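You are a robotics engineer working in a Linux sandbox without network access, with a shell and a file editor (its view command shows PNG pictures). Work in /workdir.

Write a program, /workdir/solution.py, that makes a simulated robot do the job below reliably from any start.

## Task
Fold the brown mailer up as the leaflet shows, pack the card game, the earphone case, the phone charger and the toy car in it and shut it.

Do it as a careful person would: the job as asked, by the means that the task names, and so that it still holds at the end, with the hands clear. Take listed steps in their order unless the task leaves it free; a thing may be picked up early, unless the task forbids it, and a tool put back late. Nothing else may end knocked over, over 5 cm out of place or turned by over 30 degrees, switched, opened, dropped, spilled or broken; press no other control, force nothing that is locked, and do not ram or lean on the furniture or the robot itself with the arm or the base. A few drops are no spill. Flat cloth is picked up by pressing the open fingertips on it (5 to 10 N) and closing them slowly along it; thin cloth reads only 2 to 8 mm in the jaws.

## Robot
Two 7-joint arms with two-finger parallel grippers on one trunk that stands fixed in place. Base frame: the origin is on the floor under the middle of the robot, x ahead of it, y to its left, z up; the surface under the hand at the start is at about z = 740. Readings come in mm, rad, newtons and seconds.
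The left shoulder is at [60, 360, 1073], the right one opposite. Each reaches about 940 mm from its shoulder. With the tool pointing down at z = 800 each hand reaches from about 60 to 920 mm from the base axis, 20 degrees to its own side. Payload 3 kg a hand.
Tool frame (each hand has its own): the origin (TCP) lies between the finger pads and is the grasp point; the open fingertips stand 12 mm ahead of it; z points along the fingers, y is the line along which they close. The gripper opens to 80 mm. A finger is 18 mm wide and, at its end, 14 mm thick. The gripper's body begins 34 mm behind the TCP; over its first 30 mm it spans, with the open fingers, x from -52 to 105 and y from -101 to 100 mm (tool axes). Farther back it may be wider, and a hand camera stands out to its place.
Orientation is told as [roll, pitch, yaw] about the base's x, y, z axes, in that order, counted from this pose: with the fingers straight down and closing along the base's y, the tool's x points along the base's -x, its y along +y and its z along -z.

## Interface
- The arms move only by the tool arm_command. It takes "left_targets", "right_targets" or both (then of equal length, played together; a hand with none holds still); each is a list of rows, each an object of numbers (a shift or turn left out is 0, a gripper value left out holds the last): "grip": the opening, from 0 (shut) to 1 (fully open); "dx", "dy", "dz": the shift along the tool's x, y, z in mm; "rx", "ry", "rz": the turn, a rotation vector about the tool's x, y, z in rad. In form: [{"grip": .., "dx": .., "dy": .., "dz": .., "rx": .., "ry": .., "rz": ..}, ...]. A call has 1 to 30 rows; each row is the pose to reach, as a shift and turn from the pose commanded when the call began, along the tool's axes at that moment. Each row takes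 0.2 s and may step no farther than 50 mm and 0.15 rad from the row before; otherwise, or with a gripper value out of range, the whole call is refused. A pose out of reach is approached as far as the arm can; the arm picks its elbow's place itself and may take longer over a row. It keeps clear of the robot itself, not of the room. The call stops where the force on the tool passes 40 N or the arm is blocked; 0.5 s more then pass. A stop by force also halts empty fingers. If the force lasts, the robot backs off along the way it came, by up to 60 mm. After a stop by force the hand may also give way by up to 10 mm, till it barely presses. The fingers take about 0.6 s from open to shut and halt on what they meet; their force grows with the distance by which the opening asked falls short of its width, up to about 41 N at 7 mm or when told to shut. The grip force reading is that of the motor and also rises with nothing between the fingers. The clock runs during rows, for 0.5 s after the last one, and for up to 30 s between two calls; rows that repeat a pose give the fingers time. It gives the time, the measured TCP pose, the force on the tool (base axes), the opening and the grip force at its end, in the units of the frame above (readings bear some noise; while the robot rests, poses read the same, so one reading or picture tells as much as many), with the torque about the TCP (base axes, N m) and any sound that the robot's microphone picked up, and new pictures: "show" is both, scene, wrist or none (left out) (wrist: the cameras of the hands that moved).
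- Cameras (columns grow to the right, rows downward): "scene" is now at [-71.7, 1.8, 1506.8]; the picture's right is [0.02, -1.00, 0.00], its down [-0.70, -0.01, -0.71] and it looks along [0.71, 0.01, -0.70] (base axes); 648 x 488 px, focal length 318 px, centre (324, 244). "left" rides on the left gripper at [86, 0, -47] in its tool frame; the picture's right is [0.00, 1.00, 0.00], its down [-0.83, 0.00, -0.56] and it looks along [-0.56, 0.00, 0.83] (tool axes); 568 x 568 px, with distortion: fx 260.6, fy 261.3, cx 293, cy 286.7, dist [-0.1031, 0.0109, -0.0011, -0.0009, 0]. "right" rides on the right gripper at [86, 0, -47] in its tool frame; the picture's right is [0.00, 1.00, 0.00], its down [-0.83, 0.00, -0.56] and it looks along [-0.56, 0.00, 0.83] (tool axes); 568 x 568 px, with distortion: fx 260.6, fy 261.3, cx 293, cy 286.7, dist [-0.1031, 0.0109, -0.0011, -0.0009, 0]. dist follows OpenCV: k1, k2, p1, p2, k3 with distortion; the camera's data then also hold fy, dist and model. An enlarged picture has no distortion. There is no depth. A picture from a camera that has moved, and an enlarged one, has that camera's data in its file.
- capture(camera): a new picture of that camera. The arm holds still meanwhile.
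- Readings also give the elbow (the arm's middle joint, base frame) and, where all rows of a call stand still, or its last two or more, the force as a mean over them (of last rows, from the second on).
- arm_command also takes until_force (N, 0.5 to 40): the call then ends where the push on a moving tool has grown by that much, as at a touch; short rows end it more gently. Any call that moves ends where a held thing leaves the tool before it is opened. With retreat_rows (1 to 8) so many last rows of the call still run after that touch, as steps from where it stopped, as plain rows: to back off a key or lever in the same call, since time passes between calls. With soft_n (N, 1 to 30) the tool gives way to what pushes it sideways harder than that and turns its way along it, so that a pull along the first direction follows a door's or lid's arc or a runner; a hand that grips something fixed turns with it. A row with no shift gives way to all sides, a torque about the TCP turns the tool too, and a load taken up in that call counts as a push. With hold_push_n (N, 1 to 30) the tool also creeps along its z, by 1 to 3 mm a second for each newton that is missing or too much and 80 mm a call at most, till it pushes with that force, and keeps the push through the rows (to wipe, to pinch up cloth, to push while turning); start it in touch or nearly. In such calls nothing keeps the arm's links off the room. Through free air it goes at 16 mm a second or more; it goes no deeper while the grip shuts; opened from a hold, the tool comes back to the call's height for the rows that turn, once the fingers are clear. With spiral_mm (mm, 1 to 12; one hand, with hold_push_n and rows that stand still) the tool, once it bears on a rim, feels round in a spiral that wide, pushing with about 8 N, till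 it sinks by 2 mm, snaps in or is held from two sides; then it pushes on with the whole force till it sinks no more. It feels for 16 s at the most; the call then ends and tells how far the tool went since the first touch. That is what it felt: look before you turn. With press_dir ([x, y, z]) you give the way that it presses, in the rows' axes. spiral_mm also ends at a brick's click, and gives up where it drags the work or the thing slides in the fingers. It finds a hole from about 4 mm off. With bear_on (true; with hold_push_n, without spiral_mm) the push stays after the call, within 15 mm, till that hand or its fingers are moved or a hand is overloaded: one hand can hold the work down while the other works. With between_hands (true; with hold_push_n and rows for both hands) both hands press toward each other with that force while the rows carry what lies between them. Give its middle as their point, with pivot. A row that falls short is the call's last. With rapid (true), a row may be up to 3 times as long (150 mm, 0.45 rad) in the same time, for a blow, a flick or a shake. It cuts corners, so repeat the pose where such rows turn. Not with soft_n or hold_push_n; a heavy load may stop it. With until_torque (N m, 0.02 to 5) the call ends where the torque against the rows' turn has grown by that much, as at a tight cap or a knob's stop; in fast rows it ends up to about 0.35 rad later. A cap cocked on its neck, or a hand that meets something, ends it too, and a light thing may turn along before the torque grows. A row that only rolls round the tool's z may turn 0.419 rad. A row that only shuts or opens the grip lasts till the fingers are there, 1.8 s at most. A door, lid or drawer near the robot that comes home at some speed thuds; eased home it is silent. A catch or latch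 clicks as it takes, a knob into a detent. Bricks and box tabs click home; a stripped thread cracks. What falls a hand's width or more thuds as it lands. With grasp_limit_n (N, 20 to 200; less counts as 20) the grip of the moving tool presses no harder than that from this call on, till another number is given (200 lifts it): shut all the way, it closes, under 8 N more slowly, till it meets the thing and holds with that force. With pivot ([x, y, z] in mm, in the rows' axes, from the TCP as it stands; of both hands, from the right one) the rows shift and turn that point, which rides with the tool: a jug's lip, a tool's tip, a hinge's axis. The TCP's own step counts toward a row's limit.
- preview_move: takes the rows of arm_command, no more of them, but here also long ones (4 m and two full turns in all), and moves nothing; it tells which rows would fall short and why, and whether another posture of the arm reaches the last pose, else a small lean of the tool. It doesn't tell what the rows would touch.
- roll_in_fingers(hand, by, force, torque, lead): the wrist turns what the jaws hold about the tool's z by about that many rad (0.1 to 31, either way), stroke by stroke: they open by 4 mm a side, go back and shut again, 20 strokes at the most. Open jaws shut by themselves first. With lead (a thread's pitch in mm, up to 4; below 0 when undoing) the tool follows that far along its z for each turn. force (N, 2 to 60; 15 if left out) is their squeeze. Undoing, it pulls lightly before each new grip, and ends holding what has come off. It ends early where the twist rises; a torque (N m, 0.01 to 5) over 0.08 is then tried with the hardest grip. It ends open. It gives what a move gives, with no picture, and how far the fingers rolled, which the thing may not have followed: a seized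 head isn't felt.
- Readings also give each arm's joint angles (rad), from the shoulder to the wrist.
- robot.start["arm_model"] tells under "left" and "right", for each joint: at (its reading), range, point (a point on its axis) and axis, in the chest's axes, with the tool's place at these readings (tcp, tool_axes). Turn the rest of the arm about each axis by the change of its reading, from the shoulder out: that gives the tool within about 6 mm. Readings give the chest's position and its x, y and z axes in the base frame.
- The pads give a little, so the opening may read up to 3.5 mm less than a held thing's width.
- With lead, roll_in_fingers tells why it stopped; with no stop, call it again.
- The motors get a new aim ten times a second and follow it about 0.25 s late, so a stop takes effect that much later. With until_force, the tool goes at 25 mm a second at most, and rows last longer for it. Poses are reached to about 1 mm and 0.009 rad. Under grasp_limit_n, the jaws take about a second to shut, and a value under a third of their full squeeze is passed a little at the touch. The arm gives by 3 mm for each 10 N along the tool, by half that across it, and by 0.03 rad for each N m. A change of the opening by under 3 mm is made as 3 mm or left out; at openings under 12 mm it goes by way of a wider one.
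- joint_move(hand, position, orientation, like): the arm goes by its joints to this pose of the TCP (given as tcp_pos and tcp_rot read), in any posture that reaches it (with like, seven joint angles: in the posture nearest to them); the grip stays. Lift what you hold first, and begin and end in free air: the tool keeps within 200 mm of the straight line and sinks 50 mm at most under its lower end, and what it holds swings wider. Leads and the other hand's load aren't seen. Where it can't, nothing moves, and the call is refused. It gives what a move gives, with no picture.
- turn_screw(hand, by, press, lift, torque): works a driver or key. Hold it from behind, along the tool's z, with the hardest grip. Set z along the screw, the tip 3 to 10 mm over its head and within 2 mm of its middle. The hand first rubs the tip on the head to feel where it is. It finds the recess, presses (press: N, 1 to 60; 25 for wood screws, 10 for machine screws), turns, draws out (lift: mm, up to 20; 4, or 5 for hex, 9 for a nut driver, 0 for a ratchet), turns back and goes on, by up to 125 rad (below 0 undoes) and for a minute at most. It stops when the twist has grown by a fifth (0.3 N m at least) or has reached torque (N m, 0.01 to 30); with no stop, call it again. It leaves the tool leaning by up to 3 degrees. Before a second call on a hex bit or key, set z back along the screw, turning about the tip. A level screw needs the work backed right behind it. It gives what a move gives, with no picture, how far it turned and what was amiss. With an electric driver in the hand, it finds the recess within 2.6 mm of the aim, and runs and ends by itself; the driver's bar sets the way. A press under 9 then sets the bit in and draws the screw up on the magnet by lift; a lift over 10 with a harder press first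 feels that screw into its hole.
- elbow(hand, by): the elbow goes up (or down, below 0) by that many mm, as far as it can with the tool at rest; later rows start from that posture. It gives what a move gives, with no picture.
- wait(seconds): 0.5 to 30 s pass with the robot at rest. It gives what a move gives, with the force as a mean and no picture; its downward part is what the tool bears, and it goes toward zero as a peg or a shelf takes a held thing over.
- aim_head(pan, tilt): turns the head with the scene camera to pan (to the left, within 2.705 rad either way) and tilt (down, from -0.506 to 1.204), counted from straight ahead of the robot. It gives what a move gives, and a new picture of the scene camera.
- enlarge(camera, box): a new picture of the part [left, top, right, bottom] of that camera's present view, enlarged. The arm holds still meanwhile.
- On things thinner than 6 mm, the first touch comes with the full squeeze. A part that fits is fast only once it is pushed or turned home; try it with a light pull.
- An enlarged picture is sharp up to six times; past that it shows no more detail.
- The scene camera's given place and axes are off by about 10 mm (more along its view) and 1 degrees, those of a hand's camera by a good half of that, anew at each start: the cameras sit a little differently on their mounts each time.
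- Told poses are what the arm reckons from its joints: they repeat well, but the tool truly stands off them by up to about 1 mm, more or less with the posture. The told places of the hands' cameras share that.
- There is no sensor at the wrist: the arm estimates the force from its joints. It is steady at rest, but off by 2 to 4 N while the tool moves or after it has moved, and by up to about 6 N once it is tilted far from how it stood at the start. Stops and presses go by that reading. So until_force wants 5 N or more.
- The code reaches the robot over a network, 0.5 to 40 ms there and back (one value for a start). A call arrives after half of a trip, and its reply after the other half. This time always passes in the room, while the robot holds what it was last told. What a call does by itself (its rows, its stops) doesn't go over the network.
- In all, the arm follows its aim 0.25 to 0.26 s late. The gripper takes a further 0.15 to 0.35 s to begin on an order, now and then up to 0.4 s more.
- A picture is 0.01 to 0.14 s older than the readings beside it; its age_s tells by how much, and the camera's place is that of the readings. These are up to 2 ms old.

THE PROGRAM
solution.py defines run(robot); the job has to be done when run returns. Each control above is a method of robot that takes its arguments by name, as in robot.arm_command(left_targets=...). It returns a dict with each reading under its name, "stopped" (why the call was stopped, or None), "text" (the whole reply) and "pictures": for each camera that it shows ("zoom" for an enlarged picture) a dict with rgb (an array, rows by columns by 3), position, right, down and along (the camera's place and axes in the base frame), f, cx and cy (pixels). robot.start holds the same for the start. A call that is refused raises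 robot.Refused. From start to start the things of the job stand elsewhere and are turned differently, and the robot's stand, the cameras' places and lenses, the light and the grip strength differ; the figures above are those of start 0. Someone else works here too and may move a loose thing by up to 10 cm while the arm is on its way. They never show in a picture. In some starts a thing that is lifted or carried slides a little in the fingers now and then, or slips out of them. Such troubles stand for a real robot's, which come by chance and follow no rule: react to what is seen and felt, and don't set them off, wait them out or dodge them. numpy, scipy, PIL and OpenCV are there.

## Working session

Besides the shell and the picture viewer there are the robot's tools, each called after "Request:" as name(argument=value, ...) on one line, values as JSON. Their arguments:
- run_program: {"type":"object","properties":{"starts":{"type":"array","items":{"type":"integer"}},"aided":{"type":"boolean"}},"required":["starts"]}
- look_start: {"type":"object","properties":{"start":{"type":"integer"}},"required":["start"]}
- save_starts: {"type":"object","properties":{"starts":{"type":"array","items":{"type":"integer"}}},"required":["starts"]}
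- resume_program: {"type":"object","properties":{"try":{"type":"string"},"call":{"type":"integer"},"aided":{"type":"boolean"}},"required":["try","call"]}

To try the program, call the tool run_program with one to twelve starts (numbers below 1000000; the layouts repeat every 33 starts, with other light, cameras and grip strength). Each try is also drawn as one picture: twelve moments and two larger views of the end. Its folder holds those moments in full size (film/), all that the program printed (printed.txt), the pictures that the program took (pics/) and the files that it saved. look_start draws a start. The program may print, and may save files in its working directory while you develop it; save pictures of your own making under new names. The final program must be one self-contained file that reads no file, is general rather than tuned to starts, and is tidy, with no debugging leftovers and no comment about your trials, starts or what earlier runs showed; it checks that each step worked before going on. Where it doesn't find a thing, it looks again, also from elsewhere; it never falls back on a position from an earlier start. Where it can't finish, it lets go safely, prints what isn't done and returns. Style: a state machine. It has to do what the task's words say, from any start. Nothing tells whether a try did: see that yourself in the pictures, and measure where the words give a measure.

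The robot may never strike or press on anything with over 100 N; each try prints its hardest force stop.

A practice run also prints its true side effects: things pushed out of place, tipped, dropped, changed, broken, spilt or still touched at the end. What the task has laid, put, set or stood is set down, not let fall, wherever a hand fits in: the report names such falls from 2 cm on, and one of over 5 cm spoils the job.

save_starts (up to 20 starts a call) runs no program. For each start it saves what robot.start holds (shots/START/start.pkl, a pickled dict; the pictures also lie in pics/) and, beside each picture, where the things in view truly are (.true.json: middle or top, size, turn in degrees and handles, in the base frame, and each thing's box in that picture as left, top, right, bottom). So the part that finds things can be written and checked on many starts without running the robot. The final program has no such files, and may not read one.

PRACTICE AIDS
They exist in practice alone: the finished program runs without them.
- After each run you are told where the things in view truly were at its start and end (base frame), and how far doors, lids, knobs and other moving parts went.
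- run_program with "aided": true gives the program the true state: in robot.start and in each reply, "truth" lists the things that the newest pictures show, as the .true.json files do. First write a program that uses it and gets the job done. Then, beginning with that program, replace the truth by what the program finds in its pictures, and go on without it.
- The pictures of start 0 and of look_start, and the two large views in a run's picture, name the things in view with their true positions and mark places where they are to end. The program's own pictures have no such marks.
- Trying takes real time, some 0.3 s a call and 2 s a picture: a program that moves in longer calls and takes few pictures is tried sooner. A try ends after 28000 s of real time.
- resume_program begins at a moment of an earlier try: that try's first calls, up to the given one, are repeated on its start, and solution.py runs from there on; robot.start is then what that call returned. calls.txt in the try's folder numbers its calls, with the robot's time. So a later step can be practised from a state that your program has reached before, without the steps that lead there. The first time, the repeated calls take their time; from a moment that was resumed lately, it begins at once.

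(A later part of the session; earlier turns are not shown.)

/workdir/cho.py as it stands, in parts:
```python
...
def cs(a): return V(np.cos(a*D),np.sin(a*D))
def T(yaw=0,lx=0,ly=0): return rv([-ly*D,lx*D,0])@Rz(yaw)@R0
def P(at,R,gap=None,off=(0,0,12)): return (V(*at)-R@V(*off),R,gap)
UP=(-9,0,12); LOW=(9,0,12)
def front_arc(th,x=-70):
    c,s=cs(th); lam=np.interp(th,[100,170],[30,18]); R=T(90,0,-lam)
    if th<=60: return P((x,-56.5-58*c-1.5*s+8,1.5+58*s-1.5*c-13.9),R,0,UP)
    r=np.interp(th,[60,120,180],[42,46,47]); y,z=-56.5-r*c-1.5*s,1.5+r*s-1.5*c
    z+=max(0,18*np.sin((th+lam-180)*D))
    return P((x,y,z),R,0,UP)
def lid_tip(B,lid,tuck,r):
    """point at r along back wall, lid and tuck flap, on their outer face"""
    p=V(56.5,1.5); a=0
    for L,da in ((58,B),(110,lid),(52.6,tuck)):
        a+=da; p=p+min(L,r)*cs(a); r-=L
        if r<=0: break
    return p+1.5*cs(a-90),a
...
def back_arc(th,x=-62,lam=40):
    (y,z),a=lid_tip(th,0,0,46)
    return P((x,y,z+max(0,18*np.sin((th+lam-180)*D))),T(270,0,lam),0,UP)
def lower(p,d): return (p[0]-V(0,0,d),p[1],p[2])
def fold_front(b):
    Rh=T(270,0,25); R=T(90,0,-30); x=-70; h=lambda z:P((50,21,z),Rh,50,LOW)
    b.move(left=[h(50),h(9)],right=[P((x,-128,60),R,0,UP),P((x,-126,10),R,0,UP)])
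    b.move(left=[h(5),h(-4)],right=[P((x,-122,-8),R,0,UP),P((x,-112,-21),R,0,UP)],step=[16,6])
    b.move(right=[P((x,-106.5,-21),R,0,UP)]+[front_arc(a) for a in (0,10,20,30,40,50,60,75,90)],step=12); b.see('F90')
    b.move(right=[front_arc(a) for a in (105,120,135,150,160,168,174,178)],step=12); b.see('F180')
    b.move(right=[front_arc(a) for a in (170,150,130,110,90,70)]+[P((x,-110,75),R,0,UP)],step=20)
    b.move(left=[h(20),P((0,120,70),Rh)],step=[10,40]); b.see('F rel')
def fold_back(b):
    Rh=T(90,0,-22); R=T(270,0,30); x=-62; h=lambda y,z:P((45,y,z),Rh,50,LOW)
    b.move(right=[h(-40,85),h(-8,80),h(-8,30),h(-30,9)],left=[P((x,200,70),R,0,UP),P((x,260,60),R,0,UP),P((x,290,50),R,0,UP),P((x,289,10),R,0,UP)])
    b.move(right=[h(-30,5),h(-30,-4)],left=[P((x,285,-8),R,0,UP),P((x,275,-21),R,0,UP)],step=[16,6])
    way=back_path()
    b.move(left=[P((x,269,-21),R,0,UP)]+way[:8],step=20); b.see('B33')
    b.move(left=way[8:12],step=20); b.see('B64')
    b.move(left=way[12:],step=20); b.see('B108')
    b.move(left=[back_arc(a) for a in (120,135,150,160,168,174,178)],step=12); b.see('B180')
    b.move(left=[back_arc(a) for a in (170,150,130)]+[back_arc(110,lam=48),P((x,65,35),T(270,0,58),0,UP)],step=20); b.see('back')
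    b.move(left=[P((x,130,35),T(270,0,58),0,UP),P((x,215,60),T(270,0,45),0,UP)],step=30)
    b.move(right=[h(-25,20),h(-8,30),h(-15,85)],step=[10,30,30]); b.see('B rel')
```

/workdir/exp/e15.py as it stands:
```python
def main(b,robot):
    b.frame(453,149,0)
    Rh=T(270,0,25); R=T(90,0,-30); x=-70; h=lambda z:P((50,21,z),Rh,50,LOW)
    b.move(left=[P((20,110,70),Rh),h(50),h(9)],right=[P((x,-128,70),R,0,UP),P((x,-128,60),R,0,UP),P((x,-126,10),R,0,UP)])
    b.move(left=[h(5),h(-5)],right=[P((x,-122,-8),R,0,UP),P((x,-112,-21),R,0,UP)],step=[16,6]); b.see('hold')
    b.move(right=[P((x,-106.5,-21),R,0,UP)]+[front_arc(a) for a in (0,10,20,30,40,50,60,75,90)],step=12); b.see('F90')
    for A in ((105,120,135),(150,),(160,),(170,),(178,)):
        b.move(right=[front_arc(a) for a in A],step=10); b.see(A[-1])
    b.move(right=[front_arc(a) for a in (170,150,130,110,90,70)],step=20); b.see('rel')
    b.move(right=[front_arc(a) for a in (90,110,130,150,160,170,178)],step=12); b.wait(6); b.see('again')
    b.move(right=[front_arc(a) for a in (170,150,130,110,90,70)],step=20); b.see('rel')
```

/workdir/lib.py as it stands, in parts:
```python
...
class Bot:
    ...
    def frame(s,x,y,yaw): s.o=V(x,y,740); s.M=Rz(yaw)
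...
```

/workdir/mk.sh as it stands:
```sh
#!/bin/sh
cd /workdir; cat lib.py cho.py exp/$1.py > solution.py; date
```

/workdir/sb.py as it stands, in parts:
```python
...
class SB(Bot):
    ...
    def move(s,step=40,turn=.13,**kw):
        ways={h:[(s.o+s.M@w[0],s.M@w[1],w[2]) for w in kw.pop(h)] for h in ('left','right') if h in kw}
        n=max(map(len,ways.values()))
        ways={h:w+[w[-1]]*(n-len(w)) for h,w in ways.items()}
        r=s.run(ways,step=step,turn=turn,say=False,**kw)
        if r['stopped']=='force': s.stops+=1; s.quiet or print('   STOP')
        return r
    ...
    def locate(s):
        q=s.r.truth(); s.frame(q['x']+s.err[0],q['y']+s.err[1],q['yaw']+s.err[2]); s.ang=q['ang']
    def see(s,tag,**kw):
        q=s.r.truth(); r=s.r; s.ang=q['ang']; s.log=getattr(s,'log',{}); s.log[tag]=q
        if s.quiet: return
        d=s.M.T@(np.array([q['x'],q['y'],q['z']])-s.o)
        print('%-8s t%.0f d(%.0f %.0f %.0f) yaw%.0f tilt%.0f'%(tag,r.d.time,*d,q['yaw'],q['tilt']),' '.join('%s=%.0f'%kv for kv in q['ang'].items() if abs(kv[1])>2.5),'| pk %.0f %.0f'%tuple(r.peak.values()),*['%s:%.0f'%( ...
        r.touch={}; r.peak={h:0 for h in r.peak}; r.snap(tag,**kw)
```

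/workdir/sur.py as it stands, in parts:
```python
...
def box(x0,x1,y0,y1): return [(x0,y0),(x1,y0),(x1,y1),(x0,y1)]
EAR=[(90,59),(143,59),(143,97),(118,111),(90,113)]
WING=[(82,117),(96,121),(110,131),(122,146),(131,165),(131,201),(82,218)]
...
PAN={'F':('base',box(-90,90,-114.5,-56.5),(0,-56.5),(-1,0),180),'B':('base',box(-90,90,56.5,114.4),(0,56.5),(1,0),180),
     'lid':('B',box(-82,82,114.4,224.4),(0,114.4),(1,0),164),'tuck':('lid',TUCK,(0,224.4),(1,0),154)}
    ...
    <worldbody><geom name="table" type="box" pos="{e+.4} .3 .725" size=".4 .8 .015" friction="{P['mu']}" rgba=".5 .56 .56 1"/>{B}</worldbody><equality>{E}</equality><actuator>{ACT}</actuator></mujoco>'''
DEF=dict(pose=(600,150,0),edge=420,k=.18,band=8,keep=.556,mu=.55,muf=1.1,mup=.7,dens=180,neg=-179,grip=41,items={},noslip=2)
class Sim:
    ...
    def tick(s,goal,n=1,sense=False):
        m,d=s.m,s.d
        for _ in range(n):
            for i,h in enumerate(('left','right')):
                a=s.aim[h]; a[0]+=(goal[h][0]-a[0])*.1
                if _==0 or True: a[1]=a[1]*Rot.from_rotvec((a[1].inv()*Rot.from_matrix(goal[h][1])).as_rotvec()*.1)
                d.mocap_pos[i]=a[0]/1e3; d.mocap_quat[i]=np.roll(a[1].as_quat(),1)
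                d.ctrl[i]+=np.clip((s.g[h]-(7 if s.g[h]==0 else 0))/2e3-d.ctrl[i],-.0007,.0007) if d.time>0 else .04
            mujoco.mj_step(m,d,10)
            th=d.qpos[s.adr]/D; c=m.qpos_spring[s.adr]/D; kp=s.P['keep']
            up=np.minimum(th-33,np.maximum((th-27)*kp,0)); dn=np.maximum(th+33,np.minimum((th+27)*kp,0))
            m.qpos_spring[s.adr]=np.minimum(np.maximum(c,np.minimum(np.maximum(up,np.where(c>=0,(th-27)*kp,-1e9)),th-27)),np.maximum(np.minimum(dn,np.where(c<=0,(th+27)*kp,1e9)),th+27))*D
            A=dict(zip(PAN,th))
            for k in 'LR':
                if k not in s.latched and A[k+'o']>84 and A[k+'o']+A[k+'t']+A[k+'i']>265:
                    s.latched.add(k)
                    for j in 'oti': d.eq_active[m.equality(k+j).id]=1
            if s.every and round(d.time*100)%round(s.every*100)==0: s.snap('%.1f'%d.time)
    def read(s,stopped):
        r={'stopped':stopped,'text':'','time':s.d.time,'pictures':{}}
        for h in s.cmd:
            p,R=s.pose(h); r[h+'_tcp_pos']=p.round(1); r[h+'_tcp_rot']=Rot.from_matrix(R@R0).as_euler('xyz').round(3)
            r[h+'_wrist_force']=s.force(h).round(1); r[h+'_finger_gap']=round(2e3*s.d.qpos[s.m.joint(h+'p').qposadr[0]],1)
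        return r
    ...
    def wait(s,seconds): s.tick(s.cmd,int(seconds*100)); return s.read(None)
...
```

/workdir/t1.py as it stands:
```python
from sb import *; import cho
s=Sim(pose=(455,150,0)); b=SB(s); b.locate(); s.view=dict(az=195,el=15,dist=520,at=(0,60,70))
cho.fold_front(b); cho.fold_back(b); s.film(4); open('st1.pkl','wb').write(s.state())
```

View /workdir/start0/pics/000_scene.png

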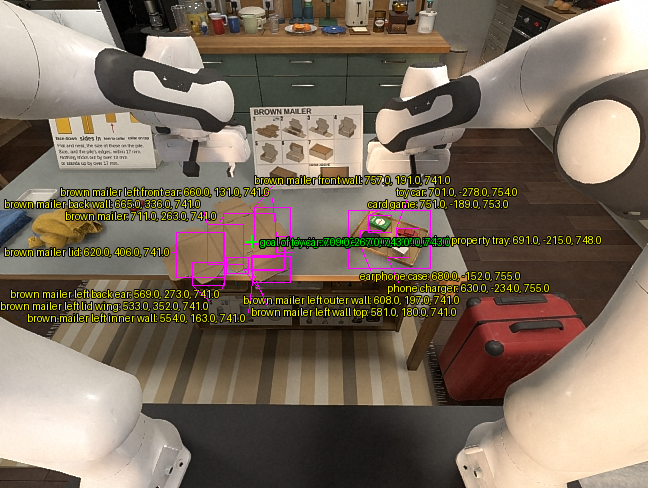

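View /workdir/pics/leaf.png

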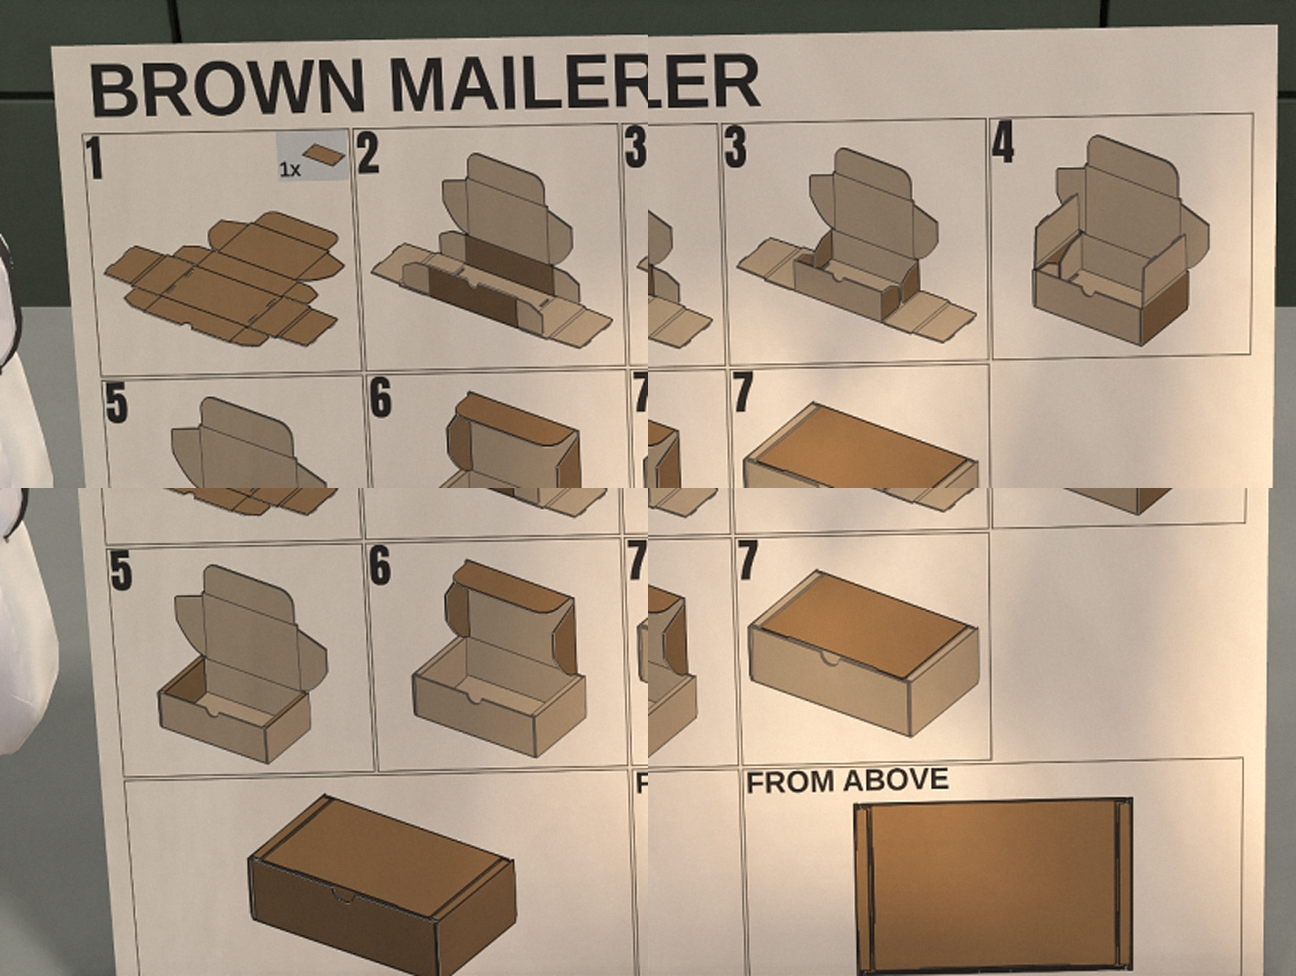

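View /workdir/runs/025_start3/film.png

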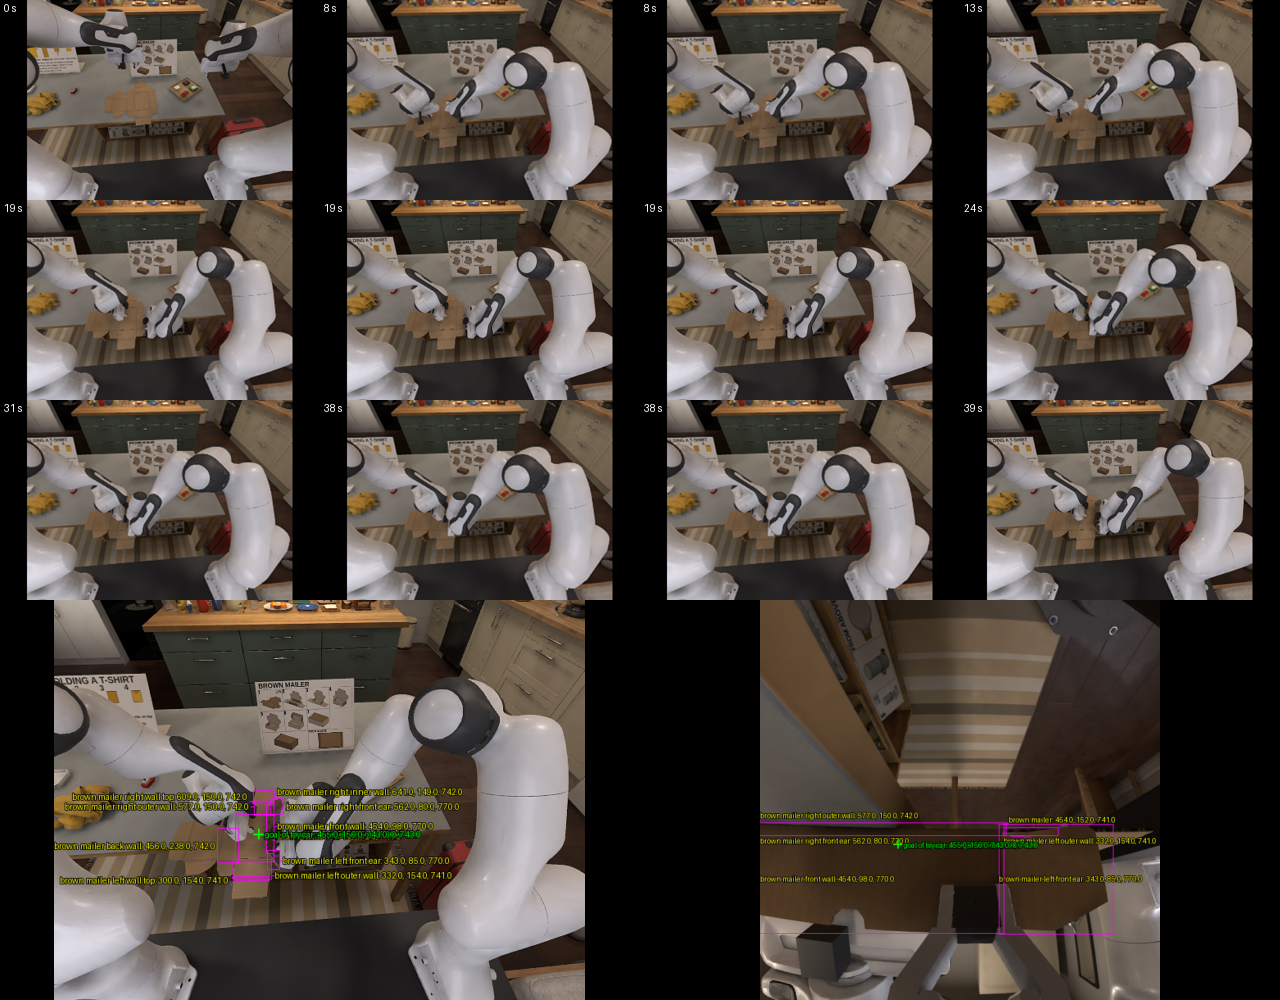

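```bash
cd /workdir
python - <<'E'
import re
s=open('sur.py').read()
s=s.replace("EAR=[(90,59),(143,59),","EAR=[(90,59.9),(143,59.9),")
s=s.replace("            A=dict(zip(PAN,th))\n","            A=dict(zip(PAN,th))\n            m.qpos_spring[s.adr]+=np.where(th>120,np.maximum(0,(th-27)*kp+s.P['creep']-c),0)*D*.01/4\n")
s=s.replace("noslip=2)","noslip=2,creep=12)")
open('sur.py','w').write(s)
s=open('cho.py').read()
s=s.replace("""    b.move(right=[front_arc(a) for a in (105,120,135,150,160,168,174,178)],step=12); b.see('F180')
    b.move(right=[front_arc(a) for a in (170,150,130,110,90,70)]""","""    b.move(right=[front_arc(a) for a in (105,120,135,146)],step=12); b.wait(7); b.see('F140')
    b.move(right=[front_arc(a) for a in (130,110,90,70)]""")
s=s.replace("""for a in (120,135,150,160,168,174,178)],step=12); b.see('B180')
    b.move(left=[back_arc(a) for a in (170,150,130)]""","""for a in (120,135,146)],step=12); b.wait(7); b.see('B140')
    b.move(left=[back_arc(a) for a in (130,)]""")
s=s.replace("h(5),h(-4)]","h(5),h(-5)]").replace("h(-30,-4)]","h(-30,-5)]")
open('cho.py','w').write(s)
E
time python t1.py
```

```text
F90      t8 d(-0 1 1) yaw-0 tilt0 F=86 | pk 22 5
F140     t16 d(-0 2 1) yaw-1 tilt0 F=139 | pk 22 8
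F rel    t20 d(-0 2 2) yaw-1 tilt0 F=80 | pk 22 7
B33      t27 d(-0 2 1) yaw-1 tilt0 F=77 B=32 lid=23 tuck=4 | pk 1 22 R.palm>F:0
B64      t30 d(-0 2 1) yaw-1 tilt0 F=77 B=39 lid=62 tuck=4 | pk 3 22
B108     t31 d(0 3 1) yaw-0 tilt0 F=77 B=14 lid=135 tuck=-24 | pk 38 37 R.box>tuck:2 R.palm>F:0
   STOP
B140     t39 d(0 3 1) yaw-0 tilt0 F=76 B=17 lid=131 tuck=-20 | pk 50 22 R.palm>F:0 R.box>tuck:2
   STOP
back     t40 d(0 3 1) yaw0 tilt0 F=77 B=20 lid=130 tuck=-28 | pk 36 46 R.box>tuck:2 R.palm>F:0
B rel    t43 d(0 3 1) yaw0 tilt0 F=76 lid=74 tuck=-9 Lo=3 | pk 21 32 R.box>tuck:1
real	0m12.382s
user	0m12.154s
sys	0m0.192s
```

View /workdir/pics/m.png

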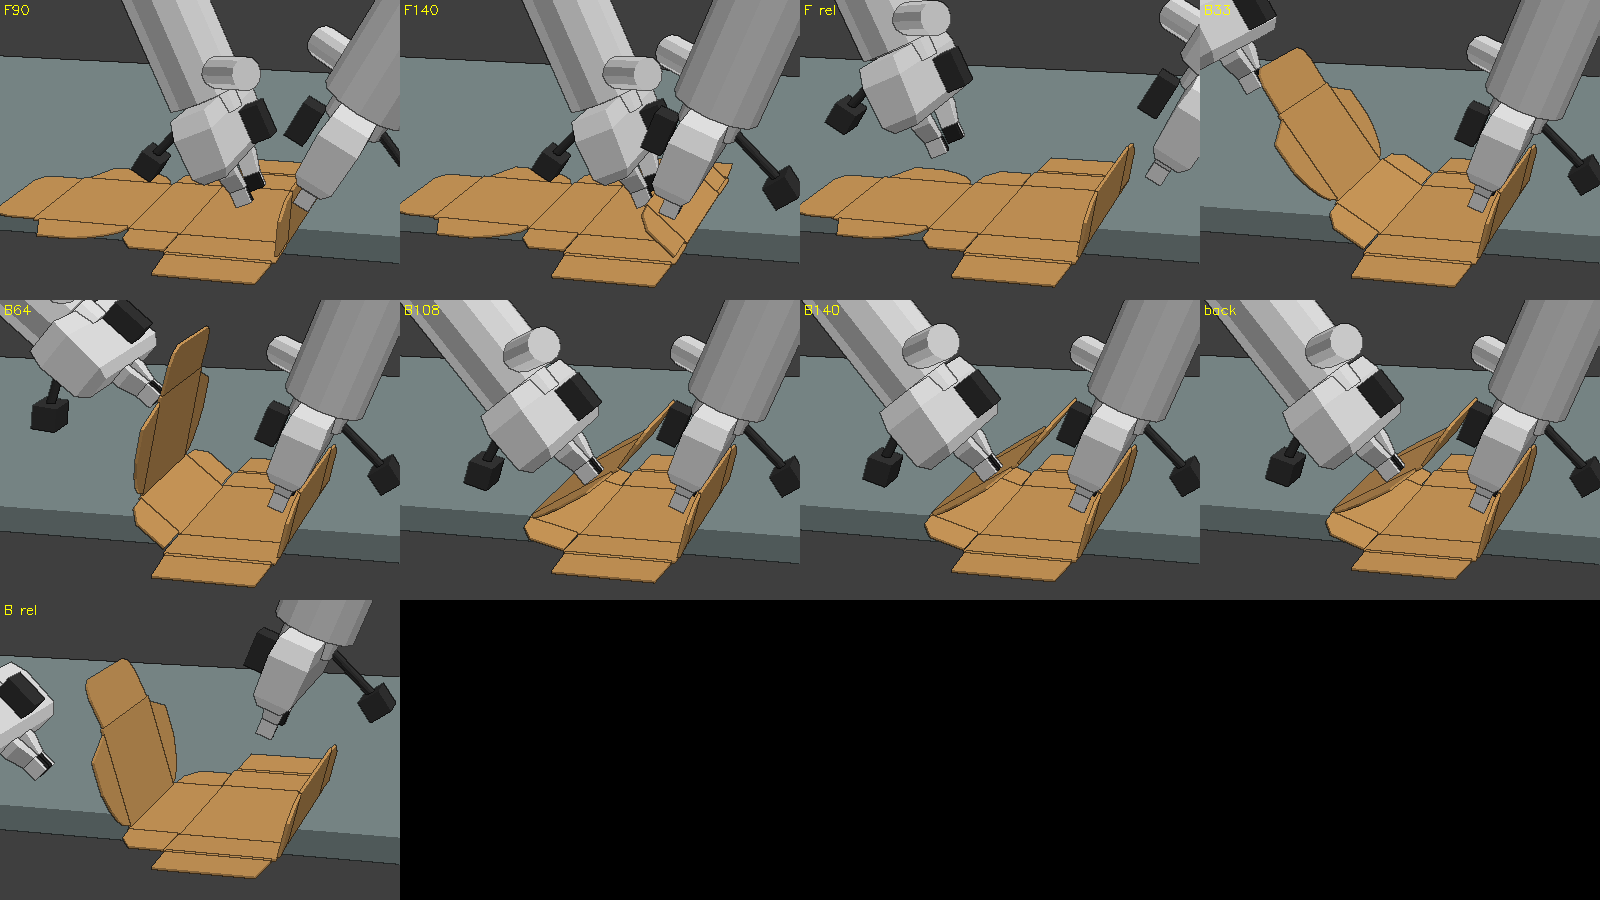

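```bash
cd /workdir; python - <<'E'
s=open('cho.py').read()
i=s.index('def lid_tip')
s=s[:i]+s[s.index('def lower'):s.index('def fold_back')]+'''def back_arc(th,x=-62,r=47):
    c,s=cs(th); lam=np.interp(th,[60,140],[76,56])
    return P((x,56.5+r*c+1.5*s,1.5+r*s-1.5*c),T(270,0,lam),0,UP)
def fold_back(b):
    Rh=T(90,0,-14); x=-62; h=lambda y,z:P((45,y,z),Rh,50,LOW); w=lambda y,z,lam=30:P((x,y,z),T(270,0,lam),0,UP)
    b.move(right=[h(-40,85),h(-8,80),h(-8,30),h(-20,9)],left=[w(200,70),w(260,60),w(290,50),w(289,10)])
    b.move(right=[h(-20,5),h(-20,-5)],left=[w(285,-8),w(275,-21)],step=[16,6])
    b.move(left=[w(268,-21),w(266,0,40),w(258,25,60),w(235,38,76),w(170,38,76)],step=20); b.see('B in')
    b.move(left=[w(125,34,76),w(105,32,76),back_arc(50)],step=20); b.see('B50')
    b.move(left=[back_arc(a) for a in (65,80,95,110)],step=14); b.see('B110')
    b.move(left=[back_arc(a) for a in (120,135,147)],step=12); b.wait(7); b.see('B140')
    b.move(left=[back_arc(a) for a in (130,110,90,70)]+[w(130,45,76)],step=20); b.see('back')
    b.move(right=[h(-15,20),h(-8,30),h(-15,85)],step=[10,30,30]); b.see('B rel')
'''
open('cho.py','w').write(s)
E
time python t1.py
```

```text
F90      t8 d(-0 1 1) yaw-0 tilt0 F=86 | pk 22 5
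F140     t16 d(-0 2 1) yaw-1 tilt0 F=139 | pk 22 8
F rel    t20 d(-0 2 2) yaw-1 tilt0 F=80 | pk 22 7
B in     t27 d(0 1 1) yaw-1 tilt0 F=80 B=10 lid=23 tuck=-29 | pk 18 31 L.palm>tuck:18 L.box>tuck:0
   STOP
B50      t28 d(3 -11 1) yaw1 tilt0 F=78 lid=38 tuck=-31 | pk 43 40 L.palm>tuck:3 L.box>tuck:19 L.flange>tuck:4
   STOP
B110     t29 d(4 -18 1) yaw3 tilt0 F=78 lid=42 tuck=-32 | pk 50 51 L.flange>tuck:3 L.box>tuck:26 L.palm>tuck:5
   STOP
B140     t37 d(4 -22 1) yaw4 tilt0 F=77 lid=48 tuck=-32 | pk 49 32 L.palm>tuck:4 L.box>tuck:20
   STOP
back     t38 d(8 -33 1) yaw6 tilt0 F=77 lid=53 tuck=-32 | pk 80 48 L.palm>tuck:4 L.box>tuck:17 L.flange>tuck:2
B rel    t40 d(9 -43 2) yaw6 tilt1 F=79 B=6 lid=39 tuck=-25 | pk 5 32 L.flange>tuck:2 L.box>tuck:1 L.palm>tuck:1 R.cam>F:2
real	0m22.486s
user	0m22.160s
sys	0m0.216s
```

View /workdir/pics/m.png

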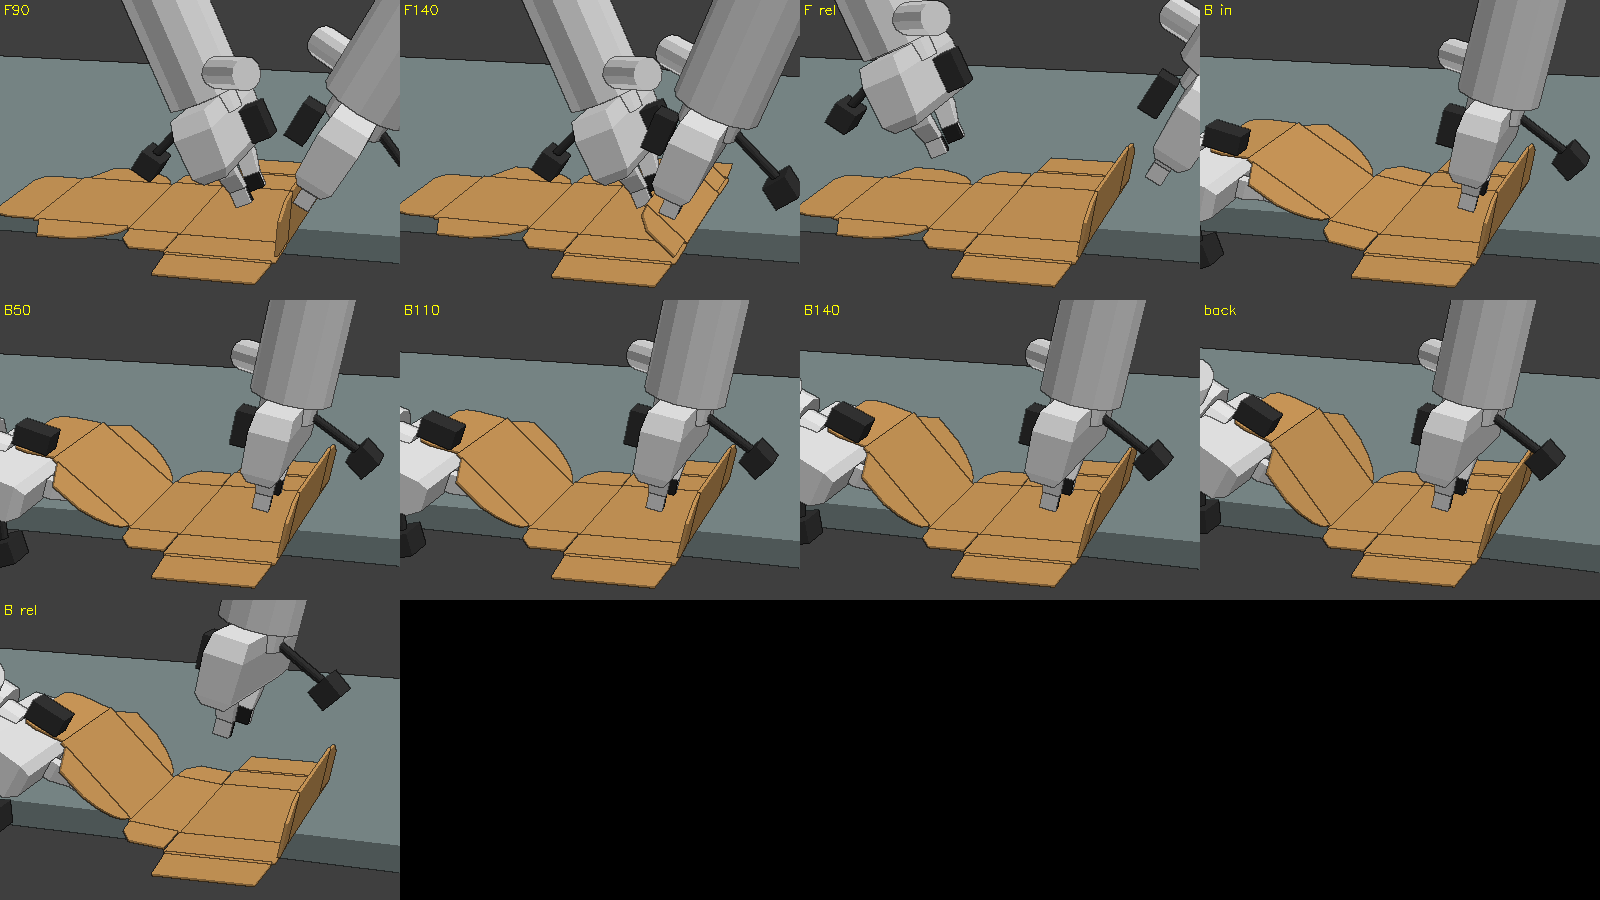

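```bash
cd /workdir; python - <<'E'
s=open('cho.py').read()
a=s.index("    b.move(left=[w(268,-21)"); e=s.index("    b.move(left=[back_arc(a) for a in (65")
s=s[:a]+'''    b.move(left=[w(268,-21),w(266,5),w(260,45),w(246,88,40),w(224,128,55),w(192,158,72)],step=20); b.see('B up')
    b.move(left=[w(170,130,78),w(135,80,78)],step=20); b.see('B in')
    b.move(left=[w(102,36,78),back_arc(50)],step=20); b.see('B50')
'''+s[e:]
open('cho.py','w').write(s)
E
time python t1.py
```

```text
F90      t8 d(-0 1 1) yaw-0 tilt0 F=86 | pk 22 5
F140     t16 d(-0 2 1) yaw-1 tilt0 F=139 | pk 22 8
F rel    t20 d(-0 2 2) yaw-1 tilt0 F=80 | pk 22 7
B up     t27 d(-0 2 1) yaw-1 tilt0 F=80 B=33 lid=23 | pk 5 22
B in     t29 d(-0 2 1) yaw-1 tilt0 F=80 B=15 lid=58 tuck=6 | pk 8 23
B50      t30 d(1 -1 1) yaw-0 tilt0 F=80 lid=130 | pk 11 22
   STOP
B110     t32 d(3 -9 1) yaw3 tilt0 F=79 B=13 lid=122 tuck=-17 | pk 47 41 R.box>tuck:4 R.wrist>tuck:0
   STOP
B140     t39 d(3 -11 1) yaw4 tilt0 F=79 B=15 lid=120 tuck=-17 | pk 44 35 R.wrist>tuck:0 R.box>tuck:5
   STOP
back     t40 d(3 -13 1) yaw6 tilt0 F=79 B=15 lid=118 tuck=-14 | pk 41 36 R.wrist>tuck:0 R.box>tuck:6
B rel    t42 d(23 -43 1) yaw13 tilt0 F=80 B=6 lid=72 tuck=-12 | pk 5 24 R.cam>F:1
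real	0m20.971s
user	0m20.689s
sys	0m0.216s
```

View /workdir/pics/m.png

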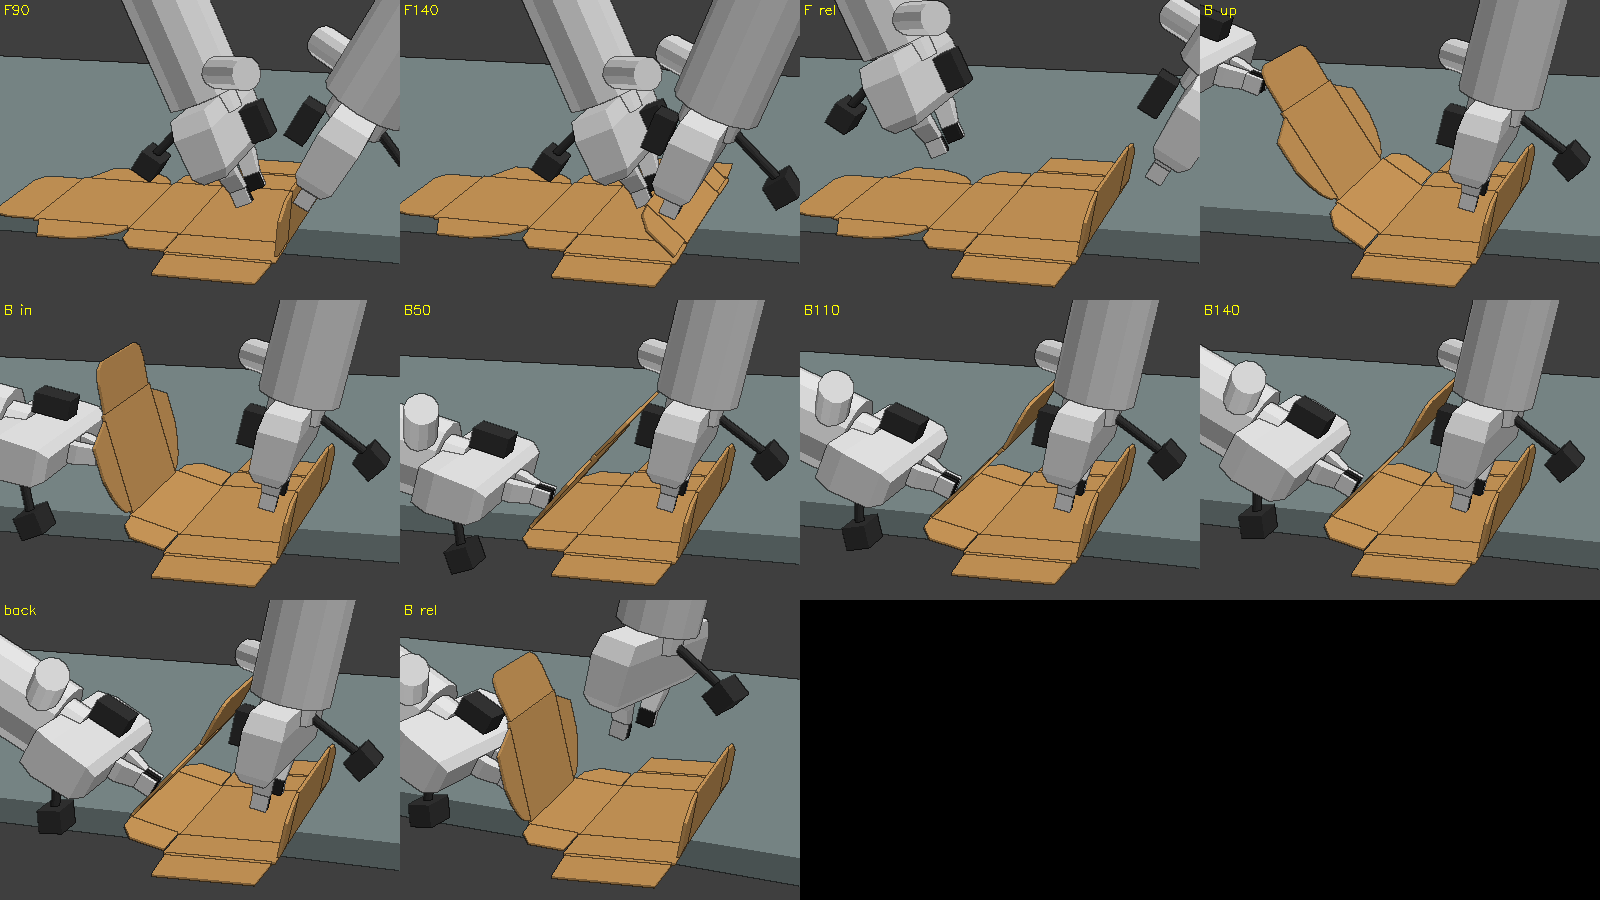

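```bash
cd /workdir; python - <<'E'
s=open('cho.py').read()
a=s.index("def back_arc")
s=s[:a]+'''def back_arc(th,x=-62):
    c,s=cs(th); lam=np.interp(th,[0,20,45,90,140],[45,55,66,66,56])
    if th<=40: return P((x,56.5+58*c+1.5*s-7,1.5+58*s-1.5*c-7),T(270,0,lam),0,UP)
    r=np.interp(th,[40,90,140],[47,44,47])
    return P((x,56.5+r*c+1.5*s,1.5+r*s-1.5*c),T(270,0,lam),0,UP)
def fold_back(b):
    Rh=T(90,0,-14); x=-62; h=lambda y,z:P((45,y,z),Rh,50,LOW); w=lambda y,z,lam=30:P((x,y,z),T(270,0,lam),0,UP)
    b.move(right=[h(-40,85),h(-8,80),h(-8,30),h(-20,9)],left=[w(200,70),w(260,60),w(290,50),w(289,10)])
    b.move(right=[h(-20,5),h(-20,-5)],left=[w(285,-8),w(275,-21)],step=[16,6])
    b.move(left=[w(268,-21),w(266,5),w(260,45),w(244,88,40),w(220,125,52),w(185,150,60)],step=25); b.see('B up')
    b.move(left=[w(155,110,60),w(132,60,55),w(122,20,47),w(119,-9,45)],step=25); b.see('B in')
    b.move(left=[w(107,-9,45)]+[back_arc(a) for a in (10,20,30,40,52)],step=14); b.see('B50')
    b.move(left=[back_arc(a) for a in (65,80,95,110)],step=14); b.see('B110')
    b.move(left=[back_arc(a) for a in (120,135,147)],step=12); b.wait(7); b.see('B140')
    b.move(left=[back_arc(a) for a in (130,110,90,70)]+[w(130,45,70)],step=20); b.see('back')
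    b.move(right=[h(-15,20),h(-8,30),h(-15,85)],step=[10,30,30]); b.see('B rel')
'''
open('cho.py','w').write(s)
E
time python t1.py
```

```text
F90      t8 d(-0 1 1) yaw-0 tilt0 F=86 | pk 22 5
F140     t16 d(-0 2 1) yaw-1 tilt0 F=139 | pk 22 8
F rel    t20 d(-0 2 2) yaw-1 tilt0 F=80 | pk 22 7
B up     t27 d(-0 2 1) yaw-1 tilt0 F=80 B=27 lid=31 | pk 5 22
B in     t29 d(-0 2 1) yaw-1 tilt0 F=80 B=29 lid=32 tuck=5 | pk 5 22 L.box>tuck:3 L.box>lid:3
B50      t31 d(-0 2 1) yaw-1 tilt0 F=80 B=54 lid=16 tuck=5 | pk 3 22 L.box>lid:3
B110     t32 d(-0 1 1) yaw-1 tilt0 F=80 B=108 lid=-15 tuck=5 Rw=-6 | pk 7 22 R.pilot>Rw:1
B140     t40 d(1 -2 1) yaw1 tilt0 F=80 B=139 lid=-71 tuck=3 Rw=-8 | pk 31 24 R.pilot>Rw:1 R.box>lid:7
back     t42 d(1 -2 1) yaw0 tilt0 F=80 B=76 lid=-29 tuck=3 Rw=-7 | pk 25 24 R.box>lid:4 L.box>lid:1
B rel    t44 d(1 -1 1) yaw0 tilt0 F=80 B=75 lid=-29 tuck=3 Rw=-7 | pk 0 21
real	0m15.836s
user	0m15.592s
sys	0m0.216s
```

View /workdir/pics/m.png

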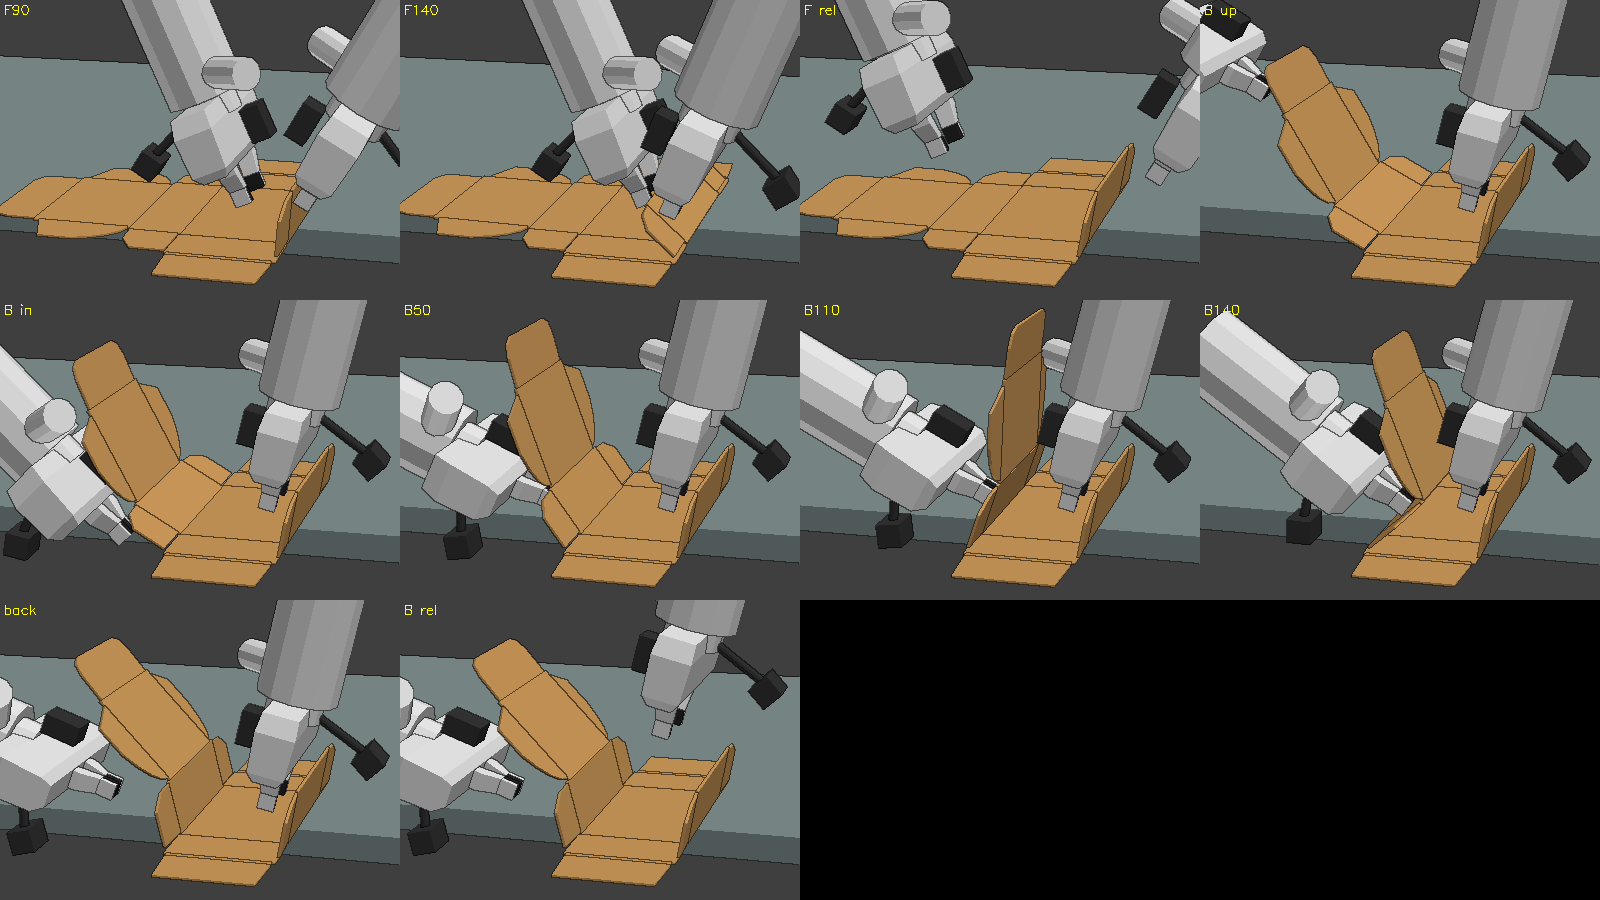

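```bash
cd /workdir; cat > exp/e16.py <<'E'
def main(b,robot):
    b.frame(453,149,0)
    b.move(left=[P((20,110,70),T(270,0,25))],right=[P((-70,-128,70),T(90,0,-30),0,UP)])
    fold_front(b); b.locate(); fold_back(b)
E
./mk.sh e16
```

```text
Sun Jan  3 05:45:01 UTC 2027
```

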